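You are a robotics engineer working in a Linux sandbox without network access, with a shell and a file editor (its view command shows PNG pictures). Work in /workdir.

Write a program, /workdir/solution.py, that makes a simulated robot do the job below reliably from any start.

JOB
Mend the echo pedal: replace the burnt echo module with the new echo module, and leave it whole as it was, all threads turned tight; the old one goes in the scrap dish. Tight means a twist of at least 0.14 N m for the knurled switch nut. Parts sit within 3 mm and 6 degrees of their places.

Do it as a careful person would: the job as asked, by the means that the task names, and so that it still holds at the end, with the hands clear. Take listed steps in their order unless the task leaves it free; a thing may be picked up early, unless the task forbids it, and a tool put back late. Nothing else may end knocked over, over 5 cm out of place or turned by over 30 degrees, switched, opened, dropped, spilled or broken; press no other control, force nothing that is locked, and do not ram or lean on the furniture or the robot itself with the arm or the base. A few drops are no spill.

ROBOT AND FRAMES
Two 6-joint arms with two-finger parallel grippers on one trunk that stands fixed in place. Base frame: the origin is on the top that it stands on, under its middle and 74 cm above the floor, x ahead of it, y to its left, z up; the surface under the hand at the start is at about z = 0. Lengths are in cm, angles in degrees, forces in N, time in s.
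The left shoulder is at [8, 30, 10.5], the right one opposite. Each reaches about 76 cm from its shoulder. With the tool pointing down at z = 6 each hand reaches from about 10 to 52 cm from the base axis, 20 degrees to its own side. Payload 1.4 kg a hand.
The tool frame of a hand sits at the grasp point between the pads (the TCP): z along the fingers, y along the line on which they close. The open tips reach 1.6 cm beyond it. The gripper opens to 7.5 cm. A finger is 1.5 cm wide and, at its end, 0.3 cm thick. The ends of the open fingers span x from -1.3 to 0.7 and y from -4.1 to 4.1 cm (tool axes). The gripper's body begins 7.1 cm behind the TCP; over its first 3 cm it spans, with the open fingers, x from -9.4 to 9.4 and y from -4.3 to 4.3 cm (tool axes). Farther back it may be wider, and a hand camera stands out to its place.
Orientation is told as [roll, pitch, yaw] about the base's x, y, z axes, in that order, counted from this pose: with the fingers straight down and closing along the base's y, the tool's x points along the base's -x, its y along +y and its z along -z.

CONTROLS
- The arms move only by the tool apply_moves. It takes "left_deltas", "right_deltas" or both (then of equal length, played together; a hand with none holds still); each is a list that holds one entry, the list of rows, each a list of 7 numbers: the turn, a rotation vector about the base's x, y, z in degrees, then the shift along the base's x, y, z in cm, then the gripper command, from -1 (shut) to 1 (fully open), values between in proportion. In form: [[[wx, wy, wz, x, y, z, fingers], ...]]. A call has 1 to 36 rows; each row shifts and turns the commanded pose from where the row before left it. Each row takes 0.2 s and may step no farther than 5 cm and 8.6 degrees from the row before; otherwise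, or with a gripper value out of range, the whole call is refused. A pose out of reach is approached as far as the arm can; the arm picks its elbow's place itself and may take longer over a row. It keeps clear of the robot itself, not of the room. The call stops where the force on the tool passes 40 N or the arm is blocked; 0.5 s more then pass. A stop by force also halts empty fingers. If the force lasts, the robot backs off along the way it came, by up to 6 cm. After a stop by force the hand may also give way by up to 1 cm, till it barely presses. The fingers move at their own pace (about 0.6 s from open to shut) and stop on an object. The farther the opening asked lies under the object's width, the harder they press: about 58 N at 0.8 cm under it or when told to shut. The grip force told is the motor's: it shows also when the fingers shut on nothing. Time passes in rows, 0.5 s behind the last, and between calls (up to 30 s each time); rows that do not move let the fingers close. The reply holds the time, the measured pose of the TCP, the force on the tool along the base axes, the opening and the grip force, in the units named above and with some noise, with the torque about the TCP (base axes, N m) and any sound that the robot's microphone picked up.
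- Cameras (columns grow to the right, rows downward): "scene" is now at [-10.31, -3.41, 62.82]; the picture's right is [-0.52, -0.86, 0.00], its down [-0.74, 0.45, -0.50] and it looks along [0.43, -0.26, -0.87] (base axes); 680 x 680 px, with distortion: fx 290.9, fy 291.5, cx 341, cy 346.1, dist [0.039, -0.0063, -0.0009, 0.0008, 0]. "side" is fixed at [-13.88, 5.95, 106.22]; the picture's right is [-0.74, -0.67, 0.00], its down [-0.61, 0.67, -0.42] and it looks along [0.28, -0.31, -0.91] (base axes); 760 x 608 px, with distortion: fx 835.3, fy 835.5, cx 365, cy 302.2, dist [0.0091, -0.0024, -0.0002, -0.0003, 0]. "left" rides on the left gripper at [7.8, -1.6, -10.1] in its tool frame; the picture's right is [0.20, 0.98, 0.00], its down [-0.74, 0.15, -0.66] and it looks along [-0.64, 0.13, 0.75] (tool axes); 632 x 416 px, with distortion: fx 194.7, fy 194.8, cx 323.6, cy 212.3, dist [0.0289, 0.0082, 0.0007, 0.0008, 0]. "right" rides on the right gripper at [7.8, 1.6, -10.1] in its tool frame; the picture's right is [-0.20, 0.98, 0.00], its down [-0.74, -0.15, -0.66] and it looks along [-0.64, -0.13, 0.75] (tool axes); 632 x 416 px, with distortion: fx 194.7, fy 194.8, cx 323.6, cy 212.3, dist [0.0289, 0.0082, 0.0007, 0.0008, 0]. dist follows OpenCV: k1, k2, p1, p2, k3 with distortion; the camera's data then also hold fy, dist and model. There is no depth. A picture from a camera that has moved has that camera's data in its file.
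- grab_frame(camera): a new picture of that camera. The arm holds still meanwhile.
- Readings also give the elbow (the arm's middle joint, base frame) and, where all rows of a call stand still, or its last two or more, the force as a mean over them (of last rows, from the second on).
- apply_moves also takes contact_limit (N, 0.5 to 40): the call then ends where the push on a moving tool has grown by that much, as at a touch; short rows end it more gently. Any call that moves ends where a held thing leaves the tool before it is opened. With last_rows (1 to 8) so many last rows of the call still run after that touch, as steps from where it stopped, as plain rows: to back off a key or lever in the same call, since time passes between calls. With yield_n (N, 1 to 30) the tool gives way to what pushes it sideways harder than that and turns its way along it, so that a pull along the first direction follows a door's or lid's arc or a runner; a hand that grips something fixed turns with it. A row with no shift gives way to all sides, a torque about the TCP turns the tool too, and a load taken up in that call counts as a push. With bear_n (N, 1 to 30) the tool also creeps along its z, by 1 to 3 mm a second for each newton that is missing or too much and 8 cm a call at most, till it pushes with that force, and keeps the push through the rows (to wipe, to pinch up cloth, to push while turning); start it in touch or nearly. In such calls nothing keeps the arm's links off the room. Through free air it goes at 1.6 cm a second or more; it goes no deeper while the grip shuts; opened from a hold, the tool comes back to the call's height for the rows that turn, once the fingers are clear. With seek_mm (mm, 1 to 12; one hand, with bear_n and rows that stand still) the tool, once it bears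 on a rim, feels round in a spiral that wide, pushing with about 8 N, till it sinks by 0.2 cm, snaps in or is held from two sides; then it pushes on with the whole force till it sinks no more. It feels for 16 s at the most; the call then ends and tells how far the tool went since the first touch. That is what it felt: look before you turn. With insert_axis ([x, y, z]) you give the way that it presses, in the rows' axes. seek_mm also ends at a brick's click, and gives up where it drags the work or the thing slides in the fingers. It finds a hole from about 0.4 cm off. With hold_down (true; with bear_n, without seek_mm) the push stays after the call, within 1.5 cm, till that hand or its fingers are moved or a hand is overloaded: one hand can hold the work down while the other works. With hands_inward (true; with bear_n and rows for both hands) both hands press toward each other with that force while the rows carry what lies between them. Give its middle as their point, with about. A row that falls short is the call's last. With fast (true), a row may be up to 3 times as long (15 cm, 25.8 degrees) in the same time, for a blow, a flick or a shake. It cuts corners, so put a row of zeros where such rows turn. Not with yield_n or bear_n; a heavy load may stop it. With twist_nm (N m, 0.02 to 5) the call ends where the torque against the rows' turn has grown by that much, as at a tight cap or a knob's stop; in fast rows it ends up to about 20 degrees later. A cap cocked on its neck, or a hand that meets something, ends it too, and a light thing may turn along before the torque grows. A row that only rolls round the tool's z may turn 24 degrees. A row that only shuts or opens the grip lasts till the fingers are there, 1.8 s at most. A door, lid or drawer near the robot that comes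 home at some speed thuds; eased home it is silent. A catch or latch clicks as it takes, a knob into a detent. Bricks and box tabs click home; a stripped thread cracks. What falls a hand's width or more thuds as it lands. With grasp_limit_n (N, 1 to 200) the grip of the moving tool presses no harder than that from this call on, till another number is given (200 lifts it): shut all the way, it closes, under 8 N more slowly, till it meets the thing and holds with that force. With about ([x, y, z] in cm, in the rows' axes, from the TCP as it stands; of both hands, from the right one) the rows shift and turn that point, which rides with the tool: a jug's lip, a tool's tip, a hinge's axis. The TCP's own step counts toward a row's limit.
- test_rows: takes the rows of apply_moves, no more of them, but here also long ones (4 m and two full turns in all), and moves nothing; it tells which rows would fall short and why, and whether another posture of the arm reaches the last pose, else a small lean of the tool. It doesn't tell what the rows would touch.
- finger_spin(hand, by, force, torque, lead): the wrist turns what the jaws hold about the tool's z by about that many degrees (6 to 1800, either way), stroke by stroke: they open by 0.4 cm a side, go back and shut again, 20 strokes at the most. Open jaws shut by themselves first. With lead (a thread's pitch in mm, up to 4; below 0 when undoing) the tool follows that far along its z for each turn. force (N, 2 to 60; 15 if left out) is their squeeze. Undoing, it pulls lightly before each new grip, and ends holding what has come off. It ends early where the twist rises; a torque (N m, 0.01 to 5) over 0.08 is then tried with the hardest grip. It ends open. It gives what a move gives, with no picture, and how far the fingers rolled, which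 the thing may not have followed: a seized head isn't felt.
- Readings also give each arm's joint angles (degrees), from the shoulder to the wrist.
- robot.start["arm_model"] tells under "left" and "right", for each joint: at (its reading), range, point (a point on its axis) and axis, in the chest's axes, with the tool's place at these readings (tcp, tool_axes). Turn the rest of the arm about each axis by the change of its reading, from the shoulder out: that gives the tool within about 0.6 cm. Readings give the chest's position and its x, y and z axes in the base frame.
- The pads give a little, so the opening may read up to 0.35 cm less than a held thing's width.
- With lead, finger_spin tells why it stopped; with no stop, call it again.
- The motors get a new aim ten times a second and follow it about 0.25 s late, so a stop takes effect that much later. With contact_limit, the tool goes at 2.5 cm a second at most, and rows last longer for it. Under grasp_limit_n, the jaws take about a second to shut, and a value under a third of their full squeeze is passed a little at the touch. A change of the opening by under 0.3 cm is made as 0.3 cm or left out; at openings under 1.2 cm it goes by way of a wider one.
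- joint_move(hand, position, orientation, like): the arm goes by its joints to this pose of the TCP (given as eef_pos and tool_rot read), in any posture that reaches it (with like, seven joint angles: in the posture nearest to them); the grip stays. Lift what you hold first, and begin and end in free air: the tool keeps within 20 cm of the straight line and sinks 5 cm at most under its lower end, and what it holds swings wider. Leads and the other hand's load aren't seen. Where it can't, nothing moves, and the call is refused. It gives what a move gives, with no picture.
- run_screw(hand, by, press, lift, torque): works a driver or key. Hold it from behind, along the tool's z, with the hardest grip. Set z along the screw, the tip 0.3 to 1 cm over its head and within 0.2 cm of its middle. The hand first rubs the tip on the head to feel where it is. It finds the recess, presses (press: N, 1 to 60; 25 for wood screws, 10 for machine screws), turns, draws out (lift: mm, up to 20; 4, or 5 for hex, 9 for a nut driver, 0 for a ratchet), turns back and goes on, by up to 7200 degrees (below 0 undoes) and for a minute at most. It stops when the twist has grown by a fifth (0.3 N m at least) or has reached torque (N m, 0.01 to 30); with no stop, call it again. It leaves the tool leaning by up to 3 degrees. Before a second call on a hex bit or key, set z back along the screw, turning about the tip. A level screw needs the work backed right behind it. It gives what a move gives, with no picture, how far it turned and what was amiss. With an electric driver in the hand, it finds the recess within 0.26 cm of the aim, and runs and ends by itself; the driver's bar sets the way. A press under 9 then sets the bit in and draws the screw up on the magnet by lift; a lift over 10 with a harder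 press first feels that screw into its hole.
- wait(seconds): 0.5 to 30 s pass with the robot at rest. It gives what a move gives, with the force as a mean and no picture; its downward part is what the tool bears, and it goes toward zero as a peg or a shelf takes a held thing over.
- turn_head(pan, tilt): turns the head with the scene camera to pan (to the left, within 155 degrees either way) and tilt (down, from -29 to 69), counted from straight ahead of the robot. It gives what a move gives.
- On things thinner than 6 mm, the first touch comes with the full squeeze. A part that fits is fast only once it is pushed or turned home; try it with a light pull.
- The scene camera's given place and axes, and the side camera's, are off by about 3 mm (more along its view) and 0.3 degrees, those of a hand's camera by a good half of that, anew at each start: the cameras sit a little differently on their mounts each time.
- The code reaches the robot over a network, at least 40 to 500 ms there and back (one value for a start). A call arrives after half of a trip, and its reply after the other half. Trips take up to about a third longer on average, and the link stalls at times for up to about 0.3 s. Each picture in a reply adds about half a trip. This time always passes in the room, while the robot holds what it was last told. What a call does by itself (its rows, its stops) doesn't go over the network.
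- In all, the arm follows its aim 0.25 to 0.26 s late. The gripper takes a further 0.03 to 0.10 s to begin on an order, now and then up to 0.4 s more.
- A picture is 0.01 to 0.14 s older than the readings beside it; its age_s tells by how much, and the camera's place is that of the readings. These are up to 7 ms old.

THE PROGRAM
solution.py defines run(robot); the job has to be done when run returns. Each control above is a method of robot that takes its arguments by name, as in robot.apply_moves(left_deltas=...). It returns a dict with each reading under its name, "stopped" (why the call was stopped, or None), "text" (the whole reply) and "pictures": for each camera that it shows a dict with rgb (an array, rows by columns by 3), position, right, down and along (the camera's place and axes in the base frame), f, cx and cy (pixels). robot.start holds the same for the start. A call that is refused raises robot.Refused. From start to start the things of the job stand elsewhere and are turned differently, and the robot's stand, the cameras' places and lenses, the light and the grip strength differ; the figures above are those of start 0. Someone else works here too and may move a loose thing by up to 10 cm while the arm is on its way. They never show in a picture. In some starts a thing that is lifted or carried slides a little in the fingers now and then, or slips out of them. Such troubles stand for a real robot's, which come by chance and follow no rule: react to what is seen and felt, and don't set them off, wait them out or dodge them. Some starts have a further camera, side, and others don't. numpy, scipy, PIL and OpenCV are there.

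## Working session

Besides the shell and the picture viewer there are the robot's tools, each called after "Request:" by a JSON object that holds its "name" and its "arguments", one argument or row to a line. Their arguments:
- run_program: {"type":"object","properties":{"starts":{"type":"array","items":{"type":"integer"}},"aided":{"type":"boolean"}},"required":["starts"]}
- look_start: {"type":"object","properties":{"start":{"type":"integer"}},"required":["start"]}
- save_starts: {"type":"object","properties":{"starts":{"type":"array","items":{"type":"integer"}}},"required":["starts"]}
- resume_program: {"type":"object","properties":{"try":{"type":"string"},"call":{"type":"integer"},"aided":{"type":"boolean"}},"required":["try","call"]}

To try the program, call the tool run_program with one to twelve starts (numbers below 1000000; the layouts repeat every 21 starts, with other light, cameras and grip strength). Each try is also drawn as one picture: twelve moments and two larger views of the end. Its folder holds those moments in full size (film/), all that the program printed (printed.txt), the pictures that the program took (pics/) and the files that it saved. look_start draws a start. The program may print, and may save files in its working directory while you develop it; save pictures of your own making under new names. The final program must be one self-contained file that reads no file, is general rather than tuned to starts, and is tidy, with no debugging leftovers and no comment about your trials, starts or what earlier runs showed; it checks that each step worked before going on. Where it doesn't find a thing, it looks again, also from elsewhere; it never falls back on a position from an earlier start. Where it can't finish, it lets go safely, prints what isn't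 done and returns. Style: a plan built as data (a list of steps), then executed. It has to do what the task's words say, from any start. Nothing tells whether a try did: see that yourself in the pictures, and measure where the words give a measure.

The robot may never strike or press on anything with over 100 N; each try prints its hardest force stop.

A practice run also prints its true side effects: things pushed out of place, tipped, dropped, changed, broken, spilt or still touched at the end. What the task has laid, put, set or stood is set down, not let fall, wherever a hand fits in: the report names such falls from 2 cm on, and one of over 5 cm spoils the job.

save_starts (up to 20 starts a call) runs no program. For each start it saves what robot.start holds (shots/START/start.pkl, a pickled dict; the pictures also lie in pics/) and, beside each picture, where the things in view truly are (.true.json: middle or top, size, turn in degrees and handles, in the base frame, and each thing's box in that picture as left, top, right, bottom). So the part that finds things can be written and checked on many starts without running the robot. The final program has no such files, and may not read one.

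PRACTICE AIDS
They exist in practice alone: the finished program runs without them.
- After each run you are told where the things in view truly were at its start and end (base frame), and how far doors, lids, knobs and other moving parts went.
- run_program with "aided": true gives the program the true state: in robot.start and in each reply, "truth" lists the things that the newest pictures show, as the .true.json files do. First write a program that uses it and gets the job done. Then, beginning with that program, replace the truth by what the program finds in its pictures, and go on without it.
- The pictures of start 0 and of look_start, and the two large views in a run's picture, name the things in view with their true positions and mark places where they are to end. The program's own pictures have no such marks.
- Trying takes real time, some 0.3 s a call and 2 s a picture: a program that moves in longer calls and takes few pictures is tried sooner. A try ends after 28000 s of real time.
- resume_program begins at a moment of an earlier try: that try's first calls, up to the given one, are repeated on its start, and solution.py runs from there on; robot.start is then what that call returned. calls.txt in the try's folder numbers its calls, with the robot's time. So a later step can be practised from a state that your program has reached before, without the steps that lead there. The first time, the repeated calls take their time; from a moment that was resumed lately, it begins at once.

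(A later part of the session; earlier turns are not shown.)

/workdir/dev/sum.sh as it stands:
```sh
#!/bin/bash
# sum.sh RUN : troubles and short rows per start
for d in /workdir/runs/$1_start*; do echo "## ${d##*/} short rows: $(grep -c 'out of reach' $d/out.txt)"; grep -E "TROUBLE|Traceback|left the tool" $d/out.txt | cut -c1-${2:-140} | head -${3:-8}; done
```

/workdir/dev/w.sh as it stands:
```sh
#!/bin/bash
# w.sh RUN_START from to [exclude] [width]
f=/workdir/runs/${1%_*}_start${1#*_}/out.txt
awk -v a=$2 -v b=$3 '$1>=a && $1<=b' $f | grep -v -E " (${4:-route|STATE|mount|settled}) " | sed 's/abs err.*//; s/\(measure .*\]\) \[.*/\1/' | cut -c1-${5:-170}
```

Request:
{"name": "run_program", "arguments": {
  "starts": [13,14,15,16,17,18,19,20,50],
  "aided": true
}}

```text
start 13: the program ran to its end; ended at 1357 s after 847 calls; force stops 0; side effects: none; picture: runs/041_start13/film.png
truly, at the start (base frame, cm): echo pedal base middle [14.9, -8.5, 2.7], turned -108.0 degrees; echo pedal cover middle [14.9, -8.5, 2.2], turned -108.0 degrees; new echo module middle [18.7, 19.8, 1.3], turned -87.0 degrees; knurled switch nut middle [13.0, -14.5, 4.1], turned -108.0 degrees; pedal knob middle [16.8, -2.6, 4.6], turned -108.0 degrees; pedal knob middle [15.8, -5.7, 4.6], turned -108.0 degrees; pedal knob middle [14.9, -8.7, 4.6], turned -108.0 degrees; scrap dish top [21.5, -31.8, 0.4], turned -108.0 degrees; power plug middle [46.7, 41.6, 0.9], turned -90.0 degrees; patch lead middle [34.7, 43.7, 0.7]; power plug middle [46.7, 45.6, 0.9], turned -90.0 degrees; patch plug middle [24.8, 41.6, 1.1], turned -90.0 degrees; scrap dish middle [21.5, -31.8, 0.7], turned -108.0 degrees; power plug middle [46.7, 48.8, 0.9], turned -90.0 degrees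; patch plug middle [24.8, 45.6, 1.1], turned -90.0 degrees; patch lead middle [34.7, 50.9, 0.7]
truly, at the end (base frame, cm): echo pedal base middle [15.5, -8.8, 2.7], turned -100.0 degrees; echo pedal cover middle [15.5, -8.8, 2.2], turned -100.0 degrees; new echo module middle [15.0, -11.8, 2.1], turned -100.0 degrees; knurled switch nut middle [24.5, -19.0, 0.5], turned -21.0 degrees; pedal knob middle [21.3, 5.4, 0.8], turned -102.0 degrees; pedal knob middle [14.9, 5.7, 0.8], turned -96.0 degrees; pedal knob middle [26.5, -12.0, 0.8], turned -121.0 degrees; burnt echo module middle [21.4, -32.3, 1.3], turned 126.0 degrees; scrap dish top [21.5, -31.8, 0.4], turned -108.0 degrees; patch plug middle [24.8, 45.6, 1.1], turned -90.0 degrees; scrap dish middle [21.5, -31.8, 0.7], turned -108.0 degrees; patch plug middle [24.8, 41.6, 1.1], turned -90.0 degrees; patch plug middle [24.8, 48.8, 1.1], turned -90.0 degrees; patch plug middle [24.8, 52.8, 1.1], turned -90.0 degrees; patch plug middle [24.8, 56.0, 1.1], turned -90.0 degrees; patch lead tray middle [31.2, 50.8, 0.5], turned -90.0 degrees
unscrew: the right hand did not get to its goal
pull_off: no free way for the left hand
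pull_off: the fingers did not get hold of the burnt module
screw_on: no hand can bring the nut to its place
screw_on: no hand can bring the nut to its place
screw_on: no hand can bring the nut to its place
screw_on: no hand can bring the nut to its place
screw_on: no hand can bring the nut to its place
screw_on: no hand can bring the nut to its place
GAVE UP 17 ('screw_on', 'nut', 0.9)

start 14: the program ran to its end; ended at 768 s after 393 calls; force stops 0; side effects: none; picture: runs/041_start14/film.png
truly, at the start (base frame, cm): echo pedal base middle [21.3, -21.4, 2.7], turned -77.0 degrees; echo pedal cover middle [21.3, -21.4, 2.2], turned -77.0 degrees; new echo module middle [15.5, 0.6, 1.3], turned -106.0 degrees; knurled switch nut middle [22.7, -27.5, 4.1], turned -77.0 degrees; pedal knob middle [19.9, -15.3, 4.6], turned -77.0 degrees; pedal knob middle [20.6, -18.5, 4.6], turned -77.0 degrees; pedal knob middle [21.4, -21.6, 4.6], turned -77.0 degrees; scrap dish top [13.8, -46.8, 0.4], turned -100.0 degrees; patch lead middle [34.7, 30.9, 0.7]; power plug middle [46.7, 28.8, 0.9], turned -90.0 degrees; power plug middle [46.7, 32.8, 0.9], turned -90.0 degrees; power plug middle [46.7, 25.6, 0.9], turned -90.0 degrees; patch lead middle [34.7, 23.7, 0.7]; power plug middle [46.7, 36.0, 0.9], turned -90.0 degrees; patch lead tray middle [31.2, 30.8, 0.5], turned -90.0 degrees; patch lead middle [34.7, 38.1, 0.7]
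truly, at the end (base frame, cm): echo pedal base middle [21.4, -21.3, 2.7], turned -78.0 degrees; echo pedal cover middle [39.5, -44.7, 1.6], turned 166.0 degrees; new echo module middle [15.5, 0.6, 1.3], turned -106.0 degrees; knurled switch nut middle [27.6, -37.1, 0.5], turned 138.0 degrees; pedal knob middle [9.8, 11.1, 0.8], turned -104.0 degrees; pedal knob middle [25.9, -7.9, 0.8], turned -71.0 degrees; pedal knob middle [11.9, -13.5, 0.8], turned -110.0 degrees; burnt echo module middle [22.0, -24.3, 2.1], turned -78.0 degrees; scrap dish top [13.8, -46.8, 0.4], turned -100.0 degrees; scrap dish middle [13.8, -46.8, 0.7], turned -100.0 degrees; spares dish middle [15.9, 0.5, 0.7], turned -106.0 degrees; echo pedal leaflet middle [43.0, -14.4, 13.3], turned -77.0 degrees; blue tour t-shirt middle [34.1, -78.7, 4.6], its own corners (two of the hem, then the upper outer ends) [[38.4, -68.8, 0.2], [36.5, -72.0, 0.2], [30.2, -69.0, 3.1], [31.5, -69.1, 0.4]], the middle of its top edge [32.0, -84.5, 7.9], 12% lying open
pull_off: the left hand does not press as it should
pull_off: the left hand does not press as it should
pull_off: the left hand does not press as it should
pull_off: the left hand does not press as it should
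pull_off: the left hand does not press as it should
pull_off: the left hand does not press as it should
GAVE UP 13 ('pull_off', 'burnt module')

start 15: the program ran to its end; ended at 1230 s after 757 calls; force stops 0; side effects: none; picture: runs/041_start15/film.png
truly, at the start (base frame, cm): echo pedal base middle [20.9, -11.6, 2.7], turned -64.0 degrees; echo pedal cover middle [20.9, -11.6, 2.2], turned -64.0 degrees; new echo module middle [19.5, 10.5, 1.3], turned -81.0 degrees; knurled switch nut middle [23.7, -17.3, 4.1], turned -64.0 degrees; pedal knob middle [18.2, -6.0, 4.6], turned -64.0 degrees; pedal knob middle [19.6, -8.9, 4.6], turned -64.0 degrees; pedal knob middle [21.0, -11.8, 4.6], turned -64.0 degrees; scrap dish top [20.1, -40.4, 0.4], turned -108.0 degrees; patch lead middle [34.7, 33.7, 0.7]; power plug middle [46.7, 31.6, 0.9], turned -90.0 degrees; power plug middle [46.7, 35.6, 0.9], turned -90.0 degrees; power plug middle [46.7, 38.8, 0.9], turned -90.0 degrees; patch lead middle [34.7, 40.9, 0.7]; patch plug middle [24.8, 31.6, 1.1], turned -90.0 degrees; patch lead tray middle [31.2, 40.8, 0.5], turned -90.0 degrees; patch plug middle [24.8, 35.6, 1.1], turned -90.0 degrees
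truly, at the end (base frame, cm): echo pedal base middle [20.9, -11.8, 2.7], turned -64.0 degrees; echo pedal cover middle [20.9, -11.9, 2.1], turned -64.0 degrees; new echo module middle [22.3, -14.6, 2.1], turned -64.0 degrees; knurled switch nut middle [23.7, -17.5, 4.1], turned -103.0 degrees; pedal knob middle [18.3, -6.2, 4.6], turned -62.0 degrees; pedal knob middle [19.6, -9.1, 4.6], turned -66.0 degrees; pedal knob middle [21.0, -12.0, 4.6], turned -63.0 degrees; burnt echo module middle [19.9, -40.7, 1.3], turned 12.0 degrees; scrap dish top [20.1, -40.4, 0.4], turned -108.0 degrees; scrap dish middle [20.1, -40.4, 0.7], turned -108.0 degrees; patch plug middle [24.8, 46.0, 1.1], turned -90.0 degrees; patch plug middle [24.8, 42.8, 1.1], turned -90.0 degrees; patch plug middle [24.8, 50.0, 1.1], turned -90.0 degrees; patch plug middle [24.8, 38.8, 1.1], turned -90.0 degrees; patch plug middle [24.8, 35.6, 1.1], turned -90.0 degrees; patch lead tray middle [31.2, 40.8, 0.5], turned -90.0 degrees
fit: the cover has been moved
fit: the cover has been moved
done 1229.7

start 16: the program ran to its end; ended at 1091 s after 583 calls; force stops 0; side effects: none; picture: runs/041_start16/film.png
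truly, at the start (base frame, cm): echo pedal base middle [21.7, 16.0, 2.7], turned -122.0 degrees; echo pedal cover middle [21.7, 16.0, 2.2], turned -122.0 degrees; new echo module middle [18.2, 40.4, 1.3], turned -113.0 degrees; knurled switch nut middle [18.4, 10.7, 4.1], turned -122.0 degrees; pedal knob middle [25.0, 21.3, 4.6], turned -122.0 degrees; pedal knob middle [23.3, 18.6, 4.6], turned -122.0 degrees; pedal knob middle [21.6, 15.8, 4.6], turned -122.0 degrees; scrap dish top [19.3, -11.1, 0.4], turned -120.0 degrees; blue tour t-shirt middle [34.1, -38.7, 4.6], its own corners (two of the hem, then the upper outer ends) [[38.4, -28.8, 0.2], [36.5, -32.0, 0.2], [30.2, -29.0, 3.1], [31.5, -29.1, 0.4]], the middle of its top edge [32.0, -44.5, 7.9], 12% lying open; echo pedal leaflet middle [43.1, 18.6, 13.3], turned -99.0 degrees; spares dish middle [18.6, 40.2, 0.7], turned -113.0 degrees; scrap dish middle [19.3, -11.1, 0.7], turned -120.0 degrees; masking tape roll middle [68.0, -23.0, 1.0], turned -90.0 degrees; copper wire spool middle [69.5, -44.0, 2.5], turned -70.0 degrees; patch plug middle [24.8, 61.6, 1.1], turned -90.0 degrees; patch lead middle [34.7, 63.7, 0.7]
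truly, at the end (base frame, cm): echo pedal base middle [22.7, 15.3, 2.7], turned -113.0 degrees; echo pedal cover middle [22.6, 15.3, 2.3], turned -113.0 degrees; knurled switch nut middle [20.4, 11.8, 4.2], turned -1.0 degrees; pedal knob middle [28.0, 38.6, 0.8], turned -122.0 degrees; pedal knob middle [26.5, 32.7, 0.8], turned -121.0 degrees; pedal knob middle [17.5, 26.3, 0.8], turned -142.0 degrees; burnt echo module middle [19.2, -10.7, 1.3], turned -174.0 degrees; scrap dish top [19.3, -11.1, 0.4], turned -120.0 degrees; spares dish middle [18.6, 40.2, 0.7], turned -113.0 degrees; echo pedal leaflet middle [43.1, 18.6, 13.3], turned -99.0 degrees; blue tour t-shirt middle [34.1, -38.7, 4.5], its own corners (two of the hem, then the upper outer ends) [[38.4, -28.8, 0.2], [36.5, -32.0, 0.2], [30.2, -29.0, 3.0], [31.5, -29.1, 0.4]], the middle of its top edge [31.9, -44.8, 7.7], 12% lying open; patch plug middle [24.8, 61.6, 1.1], turned -90.0 degrees; patch lead middle [34.7, 63.7, 0.7]; power plug middle [46.7, 61.6, 0.9], turned -90.0 degrees; patch plug middle [24.8, 65.6, 1.1], turned -90.0 degrees; scrap dish middle [19.3, -11.1, 0.7], turned -120.0 degrees
unscrew: the nut is not on its seat
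screw_on: the nut is not where it was
screw_on: the nut is not in sight
screw_on: the nut is not in sight
screw_on: the nut is not where it was
screw_on: the nut is not where it was
screw_on: the nut is not where it was
GAVE UP 17 ('screw_on', 'nut', 0.9)

start 17: the program ran to its end; ended at 1908 s after 1200 calls; force stops 0; side effects: none; picture: runs/041_start17/film.png
truly, at the start (base frame, cm): echo pedal base middle [15.2, -11.1, 2.7], turned -129.0 degrees; echo pedal cover middle [15.2, -11.1, 2.2], turned -129.0 degrees; new echo module middle [15.9, 8.7, 1.3], turned -104.0 degrees; knurled switch nut middle [11.2, -16.0, 4.1], turned -129.0 degrees; pedal knob middle [19.1, -6.3, 4.6], turned -129.0 degrees; pedal knob middle [17.1, -8.8, 4.6], turned -129.0 degrees; pedal knob middle [15.1, -11.2, 4.6], turned -129.0 degrees; scrap dish top [21.4, -41.8, 0.4], turned -76.0 degrees; patch lead middle [34.7, 33.7, 0.7]; power plug middle [46.7, 31.6, 0.9], turned -90.0 degrees; power plug middle [46.7, 35.6, 0.9], turned -90.0 degrees; power plug middle [46.7, 38.8, 0.9], turned -90.0 degrees; patch lead middle [34.7, 40.9, 0.7]; patch plug middle [24.8, 31.6, 1.1], turned -90.0 degrees; patch lead tray middle [31.2, 40.8, 0.5], turned -90.0 degrees; power plug middle [46.7, 42.8, 0.9], turned -90.0 degrees
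truly, at the end (base frame, cm): echo pedal base middle [14.2, -10.8, 2.7], turned -126.0 degrees; echo pedal cover middle [14.2, -10.8, 2.1], turned -125.0 degrees; new echo module middle [12.3, -13.3, 2.1], turned -127.0 degrees; knurled switch nut middle [10.5, -15.9, 4.1], turned -113.0 degrees; pedal knob middle [17.8, -5.8, 4.6], turned -127.0 degrees; pedal knob middle [15.9, -8.4, 4.6], turned -127.0 degrees; pedal knob middle [14.0, -11.0, 4.6], turned -126.0 degrees; burnt echo module middle [21.0, -41.8, 1.3], turned -159.0 degrees; scrap dish top [21.4, -41.8, 0.4], turned -76.0 degrees; scrap dish middle [21.4, -41.8, 0.7], turned -76.0 degrees; patch plug middle [24.8, 42.8, 1.1], turned -90.0 degrees; patch plug middle [24.8, 46.0, 1.1], turned -90.0 degrees; patch plug middle [24.8, 38.8, 1.1], turned -90.0 degrees; patch plug middle [24.8, 50.0, 1.1], turned -90.0 degrees; patch plug middle [24.8, 35.6, 1.1], turned -90.0 degrees; patch lead tray middle [31.2, 40.8, 0.5], turned -90.0 degrees
unscrew: the right hand was stopped in row 1 (right hand): the arm was blocked (hand on something outside); the commanded pose is now the measured one
fit: the cover is not where it was
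screw_on: the nut does not get tight
plug_in: the knob 1 is not where it was
done 1908.2

start 18: the program ran to its end; ended at 1055 s after 643 calls; force stops 0; side effects: none; picture: runs/041_start18/film.png
truly, at the start (base frame, cm): echo pedal base middle [13.6, -9.2, 2.7], turned -136.0 degrees; echo pedal cover middle [13.6, -9.2, 2.2], turned -136.0 degrees; new echo module middle [18.6, 10.3, 1.3], turned -112.0 degrees; knurled switch nut middle [9.0, -13.6, 4.1], turned -136.0 degrees; pedal knob middle [18.0, -4.9, 4.6], turned -136.0 degrees; pedal knob middle [15.7, -7.1, 4.6], turned -136.0 degrees; pedal knob middle [13.4, -9.4, 4.6], turned -136.0 degrees; scrap dish top [22.4, -38.7, 0.4], turned -85.0 degrees; patch lead middle [34.7, 33.7, 0.7]; power plug middle [46.7, 31.6, 0.9], turned -90.0 degrees; power plug middle [46.7, 35.6, 0.9], turned -90.0 degrees; power plug middle [46.7, 38.8, 0.9], turned -90.0 degrees; patch lead middle [34.7, 40.9, 0.7]; scrap dish middle [22.4, -38.7, 0.7], turned -85.0 degrees; patch plug middle [24.8, 31.6, 1.1], turned -90.0 degrees; patch lead tray middle [31.2, 40.8, 0.5], turned -90.0 degrees
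truly, at the end (base frame, cm): echo pedal base middle [13.9, -9.7, 2.7], turned -131.0 degrees; echo pedal cover middle [14.0, -9.7, 2.2], turned -132.0 degrees; new echo module middle [11.9, -12.1, 2.1], turned -131.0 degrees; knurled switch nut middle [13.7, -13.8, 4.7], turned 152.0 degrees; pedal knob middle [25.1, -12.9, 0.8], turned -164.0 degrees; pedal knob middle [8.0, 11.5, 0.8], turned -139.0 degrees; pedal knob middle [21.2, -18.2, 0.8], turned -163.0 degrees; burnt echo module middle [22.4, -39.0, 1.3], turned -156.0 degrees; scrap dish top [22.4, -38.7, 0.4], turned -85.0 degrees; patch plug middle [24.8, 46.0, 1.1], turned -90.0 degrees; patch plug middle [24.8, 42.8, 1.1], turned -90.0 degrees; patch plug middle [24.8, 50.0, 1.1], turned -90.0 degrees; patch plug middle [24.8, 38.8, 1.1], turned -90.0 degrees; patch plug middle [24.8, 35.6, 1.1], turned -90.0 degrees; patch lead tray middle [31.2, 40.8, 0.5], turned -90.0 degrees; patch plug middle [24.8, 31.6, 1.1], turned -90.0 degrees
unscrew: the right hand did not get to its goal
unscrew: the fingers did not get hold of the nut
unscrew: the nut is not on its seat
park: the nut is not in sight
park: the nut is not in sight
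park: the nut is not in sight
pull_off: the left hand did not get to its goal
screw_on: no hand can take the nut
screw_on: no hand can take the nut
screw_on: no hand can take the nut
screw_on: no hand can take the nut
screw_on: no hand can take the nut
screw_on: no hand can take the nut
GAVE UP 17 ('screw_on', 'nut', 0.9)

start 19: the program ran to its end; ended at 684 s after 408 calls; force stops 0; side effects: none; picture: runs/041_start19/film.png
truly, at the start (base frame, cm): echo pedal base middle [23.9, 11.0, 2.7], turned -80.0 degrees; echo pedal cover middle [23.9, 11.0, 2.2], turned -80.0 degrees; new echo module middle [18.2, 40.7, 1.3], turned -99.0 degrees; knurled switch nut middle [24.9, 4.7, 4.1], turned -80.0 degrees; pedal knob middle [22.8, 17.1, 4.6], turned -80.0 degrees; pedal knob middle [23.4, 13.9, 4.6], turned -80.0 degrees; pedal knob middle [23.9, 10.8, 4.6], turned -80.0 degrees; scrap dish top [16.5, -7.6, 0.4], turned -67.0 degrees; blue tour t-shirt middle [34.1, -38.7, 4.6], its own corners (two of the hem, then the upper outer ends) [[38.4, -28.8, 0.2], [36.5, -32.0, 0.2], [30.2, -29.0, 3.1], [31.5, -29.1, 0.4]], the middle of its top edge [32.0, -44.5, 7.9], 12% lying open; echo pedal leaflet middle [42.4, 22.7, 13.3], turned -89.0 degrees; spares dish middle [18.6, 40.6, 0.7], turned -99.0 degrees; masking tape roll middle [68.0, -23.0, 1.0], turned -90.0 degrees; scrap dish middle [16.5, -7.6, 0.7], turned -67.0 degrees; copper wire spool middle [69.5, -44.0, 2.5], turned -70.0 degrees; patch plug middle [24.8, 61.6, 1.1], turned -90.0 degrees; patch lead middle [34.7, 63.7, 0.7]
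truly, at the end (base frame, cm): echo pedal base middle [25.1, 10.9, 2.7], turned -74.0 degrees; echo pedal cover middle [3.5, 54.3, 1.6], turned 55.0 degrees; new echo module middle [18.2, 40.7, 1.3], turned -99.0 degrees; knurled switch nut middle [27.8, -2.4, 0.5], turned -14.0 degrees; pedal knob middle [20.8, 26.0, 0.8], turned -73.0 degrees; pedal knob middle [12.9, 12.7, 0.8], turned -84.0 degrees; pedal knob middle [14.7, 6.2, 0.8], turned -57.0 degrees; burnt echo module middle [16.7, -7.7, 1.3], turned -71.0 degrees; scrap dish top [16.5, -7.6, 0.4], turned -67.0 degrees; spares dish middle [18.6, 40.6, 0.7], turned -99.0 degrees; blue tour t-shirt middle [34.0, -38.9, 4.4], its own corners (two of the hem, then the upper outer ends) [[38.4, -28.8, 0.2], [36.5, -32.0, 0.2], [30.0, -29.0, 3.2], [31.6, -29.0, 0.4]], the middle of its top edge [31.8, -45.7, 6.7], 13% lying open; echo pedal leaflet middle [42.4, 22.7, 13.3], turned -89.0 degrees; patch plug middle [24.8, 61.6, 1.1], turned -90.0 degrees; scrap dish middle [16.5, -7.6, 0.7], turned -67.0 degrees; patch plug middle [24.8, 65.6, 1.1], turned -90.0 degrees; patch lead middle [34.7, 63.7, 0.7]
park: no room to set the cover down
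park: no room to set the cover down
put_aside: no room to set the cover down
park: no room to set the cover down
plug_in: no hand can take the new module
plug_in: no hand can take the new module
plug_in: no hand can take the new module
plug_in: no hand can take the new module
plug_in: no hand can take the new module
plug_in: no hand can take the new module
GAVE UP 15 ('plug_in', 'new module', 0.25)

start 20: the program ran to its end; ended at 1304 s after 846 calls; force stops 0; side effects: none; picture: runs/041_start20/film.png
truly, at the start (base frame, cm): echo pedal base middle [18.6, -21.1, 2.7], turned -58.0 degrees; echo pedal cover middle [18.6, -21.1, 2.2], turned -58.0 degrees; new echo module middle [15.6, 7.7, 1.3], turned -68.0 degrees; knurled switch nut middle [21.9, -26.5, 4.1], turned -58.0 degrees; pedal knob middle [15.3, -15.9, 4.6], turned -58.0 degrees; pedal knob middle [17.0, -18.6, 4.6], turned -58.0 degrees; pedal knob middle [18.7, -21.3, 4.6], turned -58.0 degrees; scrap dish top [20.5, -39.1, 0.4], turned -91.0 degrees; patch lead middle [34.7, 33.7, 0.7]; power plug middle [46.7, 31.6, 0.9], turned -90.0 degrees; power plug middle [46.7, 35.6, 0.9], turned -90.0 degrees; echo pedal leaflet middle [43.0, -21.2, 13.3], turned -101.0 degrees; power plug middle [46.7, 38.8, 0.9], turned -90.0 degrees; patch lead middle [34.7, 40.9, 0.7]; patch plug middle [24.8, 31.6, 1.1], turned -90.0 degrees; patch lead tray middle [31.2, 40.8, 0.5], turned -90.0 degrees
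truly, at the end (base frame, cm): echo pedal base middle [18.2, -21.8, 2.7], turned -59.0 degrees; echo pedal cover middle [18.3, -21.8, 2.2], turned -59.0 degrees; new echo module middle [19.8, -24.4, 2.1], turned -58.0 degrees; knurled switch nut middle [21.4, -27.2, 4.1], turned -2.0 degrees; pedal knob middle [15.0, -16.5, 4.6], turned -62.0 degrees; pedal knob middle [16.6, -19.2, 4.6], turned -63.0 degrees; pedal knob middle [18.3, -21.9, 4.6], turned -63.0 degrees; burnt echo module middle [20.3, -39.7, 1.3], turned -129.0 degrees; scrap dish top [20.5, -39.1, 0.4], turned -91.0 degrees; patch plug middle [24.8, 46.0, 1.1], turned -90.0 degrees; patch plug middle [24.8, 42.8, 1.1], turned -90.0 degrees; scrap dish middle [20.5, -39.1, 0.7], turned -91.0 degrees; patch plug middle [24.8, 50.0, 1.1], turned -90.0 degrees; patch plug middle [24.8, 38.8, 1.1], turned -90.0 degrees; patch plug middle [24.8, 35.6, 1.1], turned -90.0 degrees; patch lead tray middle [31.2, 40.8, 0.5], turned -90.0 degrees
pull_off: the left hand does not press as it should
pull_off: no free way for the right hand
pull_off: the pedal is not where it was
done 1303.6

start 50: the program ran to its end; ended at 851 s after 540 calls; force stops 1, the hardest at 44 N; side effects: ep nut is still touched; picture: runs/041_start50/film.png
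truly, at the start (base frame, cm): echo pedal base middle [24.3, -7.7, 2.7], turned -77.0 degrees; echo pedal cover middle [24.3, -7.6, 2.2], turned -77.0 degrees; new echo module middle [14.2, 10.8, 1.3], turned -95.0 degrees; knurled switch nut middle [25.8, -13.8, 4.1], turned -77.0 degrees; pedal knob middle [22.9, -1.6, 4.6], turned -77.0 degrees; pedal knob middle [23.6, -4.7, 4.6], turned -77.0 degrees; pedal knob middle [24.4, -7.8, 4.6], turned -77.0 degrees; scrap dish top [22.5, -40.2, 0.4], turned -106.0 degrees; patch lead middle [34.7, 33.7, 0.7]; power plug middle [46.7, 31.6, 0.9], turned -90.0 degrees; power plug middle [46.7, 35.6, 0.9], turned -90.0 degrees; power plug middle [46.7, 38.8, 0.9], turned -90.0 degrees; patch lead middle [34.7, 40.9, 0.7]; patch plug middle [24.8, 31.6, 1.1], turned -90.0 degrees; patch lead tray middle [31.2, 40.8, 0.5], turned -90.0 degrees; power plug middle [46.7, 42.8, 0.9], turned -90.0 degrees
truly, at the end (base frame, cm): echo pedal base middle [29.1, -12.1, 6.4], turned -130.0 degrees; echo pedal cover middle [29.1, -12.2, 5.9], turned -130.0 degrees; new echo module middle [27.0, -14.5, 6.4], turned -130.0 degrees; knurled switch nut middle [25.3, -16.6, 9.5], turned -114.0 degrees; pedal knob middle [25.4, 5.8, 0.8], turned -65.0 degrees; pedal knob middle [15.0, -5.4, 0.8], turned -95.0 degrees; pedal knob middle [15.5, -11.7, 0.8], turned -71.0 degrees; burnt echo module middle [22.5, -40.2, 1.3], turned -138.0 degrees; scrap dish top [22.6, -40.1, 0.4], turned -106.0 degrees; patch plug middle [24.8, 42.8, 1.1], turned -90.0 degrees; patch plug middle [24.8, 46.0, 1.1], turned -90.0 degrees; patch plug middle [24.8, 38.8, 1.1], turned -90.0 degrees; patch plug middle [24.8, 50.0, 1.1], turned -90.0 degrees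; patch plug middle [24.8, 35.6, 1.1], turned -90.0 degrees; patch lead tray middle [31.2, 40.8, 0.5], turned -90.0 degrees; patch plug middle [24.8, 31.6, 1.1], turned -90.0 degrees
screw_on: the nut does not go onto its seat
screw_on: the pedal is not where it was
put_aside: the right hand was stopped in row 2 (right hand): the force on the tool passed its limit at 44 N (the readings are from after the stop); the commanded pose is now the measured one
screw_on: the pedal is not where it was
screw_on: the right hand did not get to its goal
put_aside: no room to set the nut down
screw_on: the right hand did not get to its goal
screw_on: the right hand did not get to its goal
put_aside: no room to set the nut down
GAVE UP 17 ('screw_on', 'nut', 0.9)
```

```bash
cd /workdir; dev/sum.sh 041 120 14 | grep -v "^[0-9]* TROUBLE screw_on no hand"; n=$(grep "TROUBLE" runs/041_start50/out.txt | head -1 | cut -d' ' -f1); dev/w.sh 041_50 $((n-50)) $((n+8)) 'route|STATE|mount|touch|settled|measure' 170
```

```text
## 041_start13 short rows: 1
195 TROUBLE unscrew the right hand did not get to its goal
351 TROUBLE pull_off no free way for the left hand
378 TROUBLE pull_off the fingers did not get hold of the burnt module
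## 041_start14 short rows: 7
327 TROUBLE pull_off the left hand does not press as it should
340 TROUBLE pull_off the left hand does not press as it should
352 TROUBLE pull_off the left hand does not press as it should
367 TROUBLE pull_off the left hand does not press as it should
379 TROUBLE pull_off the left hand does not press as it should
391 TROUBLE pull_off the left hand does not press as it should
## 041_start15 short rows: 1
389 TROUBLE fit the cover has been moved
392 TROUBLE fit the cover has been moved
## 041_start16 short rows: 2
272 TROUBLE unscrew the nut is not on its seat
464 TROUBLE screw_on the nut is not where it was
491 TROUBLE screw_on the nut is not in sight
519 TROUBLE screw_on the nut is not in sight
524 TROUBLE screw_on the nut is not where it was
553 TROUBLE screw_on the nut is not where it was
582 TROUBLE screw_on the nut is not where it was
## 041_start17 short rows: 125
309 TROUBLE unscrew the right hand was stopped in row 1 (right hand): the arm was blocked (hand on something outside); t
648 TROUBLE fit the cover is not where it was
929 TROUBLE screw_on the nut does not get tight
1029 TROUBLE plug_in the knob 1 is not where it was
## 041_start18 short rows: 4
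183 TROUBLE unscrew the right hand did not get to its goal
312 TROUBLE unscrew the fingers did not get hold of the nut
331 TROUBLE unscrew the nut is not on its seat
363 TROUBLE park the nut is not in sight
391 TROUBLE park the nut is not in sight
419 TROUBLE park the nut is not in sight
467 TROUBLE pull_off the left hand did not get to its goal
## 041_start19 short rows: 5
346 TROUBLE park no room to set the cover down
347 TROUBLE park no room to set the cover down
348 TROUBLE put_aside no room to set the cover down
348 TROUBLE park no room to set the cover down
402 TROUBLE plug_in no hand can take the new module
403 TROUBLE plug_in no hand can take the new module
404 TROUBLE plug_in no hand can take the new module
405 TROUBLE plug_in no hand can take the new module
406 TROUBLE plug_in no hand can take the new module
407 TROUBLE plug_in no hand can take the new module
## 041_start20 short rows: 2
35 TROUBLE pull_off the left hand does not press as it should
130 TROUBLE pull_off no free way for the right hand
150 TROUBLE pull_off the pedal is not where it was
## 041_start50 short rows: 3
513 TROUBLE screw_on the nut does not go onto its seat
518 TROUBLE screw_on the pedal is not where it was
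525 TROUBLE put_aside the right hand was stopped in row 2 (right hand): the force on the tool passed its limit at 44 N (
528 TROUBLE screw_on the pedal is not where it was
533 TROUBLE screw_on the right hand did not get to its goal
534 TROUBLE put_aside no room to set the nut down
536 TROUBLE screw_on the right hand did not get to its goal
539 TROUBLE screw_on the right hand did not get to its goal
540 TROUBLE put_aside no room to set the nut down
474 shut nut 2.00 2.15
478    TRUTH observe nut believed [0.08 0.44 3.52 -0.11 0.11 -0.47] true [-0.10 0.32 3.25 174.00] tilt 0 
481    TRUTH observe nut believed [0.03 -0.12 2.28 0.07 0.22 0.32] true [-0.22 -0.27 1.95 175.00] tilt 0 
484    TRUTH observe nut believed [0.04 -0.10 1.93 -0.13 -0.15 -0.17] true [-0.22 -0.27 1.55 179.00] tilt 0 
489    TRUTH observe nut believed [0.11 -0.02 1.82 0.12 -0.24 -0.05] true [-0.10 -0.19 1.45 179.00] tilt 0 
489 borne [0.11 -0.02 1.82 0.12 -0.24 -0.05] [1.70 0.10 5.50]
494    TRUTH observe nut believed [0.13 0.02 0.92 -0.78 -0.60 6.77] true [0.02 -0.05 0.65 -171.00] tilt 0 
494 borne [0.13 0.02 0.92 -0.78 -0.60 6.77] [1.10 0.10 4.50]
497    TRUTH observe nut believed [0.16 0.01 0.94 0.01 -0.45 0.75] true [0.01 -0.04 0.55 -177.00] tilt 0 
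497 borne [0.16 0.01 0.94 0.01 -0.45 0.75] [0.50 0.30 6.20]
500    TRUTH observe nut believed [0.13 -0.07 0.93 -0.28 -0.17 0.66] true [0.01 -0.03 0.55 -177.00] tilt 0 
500 borne [0.13 -0.07 0.93 -0.28 -0.17 0.66] [0.70 -0.50 6.10]
503    TRUTH observe nut believed [0.15 -0.02 0.94 -0.27 -0.49 0.52] true [0.01 -0.03 0.55 -178.00] tilt 0 
503 borne [0.15 -0.02 0.94 -0.27 -0.49 0.52] [-0.90 -0.60 6.00]
506    TRUTH observe nut believed [0.16 0.02 0.91 -0.47 0.01 2.01] true [0.00 0.09 0.55 -176.00] tilt 0 
506 borne [0.16 0.02 0.91 -0.47 0.01 2.01] [-0.80 0.10 6.00]
509    TRUTH observe nut believed [0.15 -0.02 0.92 -0.08 -0.24 0.98] true [0.00 0.00 0.55 -177.00] tilt 0 
509 borne [0.15 -0.02 0.92 -0.08 -0.24 0.98] [-0.70 0.00 5.30]
512    TRUTH observe nut believed [0.14 -0.02 0.92 -0.07 -0.37 0.48] true [0.00 0.00 0.55 -178.00] tilt 0 
512 borne [0.14 -0.02 0.92 -0.07 -0.37 0.48] [2.90 1.90 7.60]
513 TROUBLE screw_on the nut does not go onto its seat
518 TROUBLE screw_on the pedal is not where it was
520 spot pedal ()
521 spot pedal ((0.75 211.20 [24.72 -7.46 0.25]) (0.80 211.00 [24.68 -7.41 0.32]))
521 place nut [24.79 -22.85 -62.35] 1.38
```

```bash
cd /workdir; ls; ls src dev runs | head -120; wc -l src/*.py
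```

```text
dev
pics
runs
shots
solution.py
src
start0
tmp
dev:
__pycache__
arm.py
base1.py
base2.py
base3.py
build.py
cal1.py
cal2.py
chk.py
cov1.py
devlog.py
devrun.py
dish1.py
draw.py
ex.py
ex2.py
ex3.py
fing.py
fing2.py
fit0.py
fr.py
geo.py
kin.py
lg.sh
o.sh
ov.py
ped.py
ped2.py
pr.sh
probe.py
shapefit.py
st.py
stub.sh
sub.py
sum.sh
t_col.py
t_dry.py
t_edge.py
t_leaf.py
t_leaf2.py
t_match.py
t_open.py
t_plan.py
t_ptr.py
t_ptr2.py
t_self.py
t_self2.py
t_self3.py
t_spot.py
t_tint.py
t_view.py
tr.py
view.py
vis.py
w.sh

runs:
003_start8
004_start8
005_start8
006_start25
007_start8
008_start12
008_start27
008_start36
008_start8
009_start8
010_start8
011_start8
012_start8
013_start8
014_start8
015_start8
016_start8
017_start8
018_start8
019_start8
020_start8
021_start8
022_start2
022_start33
022_start45
022_start8
023_start2
023_start33
023_start45
024_start2
024_start33
024_start45
025_start8
026_start8
027_start8
028_start8
029_start8
030_start8
031_start8
032_start8
033_start8
034_start8
035_start8
036_start0
036_start1
036_start3
037_start1
037_start4
038_start0
038_start1
038_start3
038_start5
038_start7
038_start9
039_start10
039_start11
039_start12
039_start22
039_start23
039_start25
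039_start27
039_start29
  101 src/a_geo.py
  133 src/b_arm.py
  301 src/c_vis.py
  156 src/d_things.py
  212 src/e_rig.py
  279 src/f_bench.py
  261 src/g_plan.py
  493 src/h_job.py
   66 src/i_run.py
 2002 total
```

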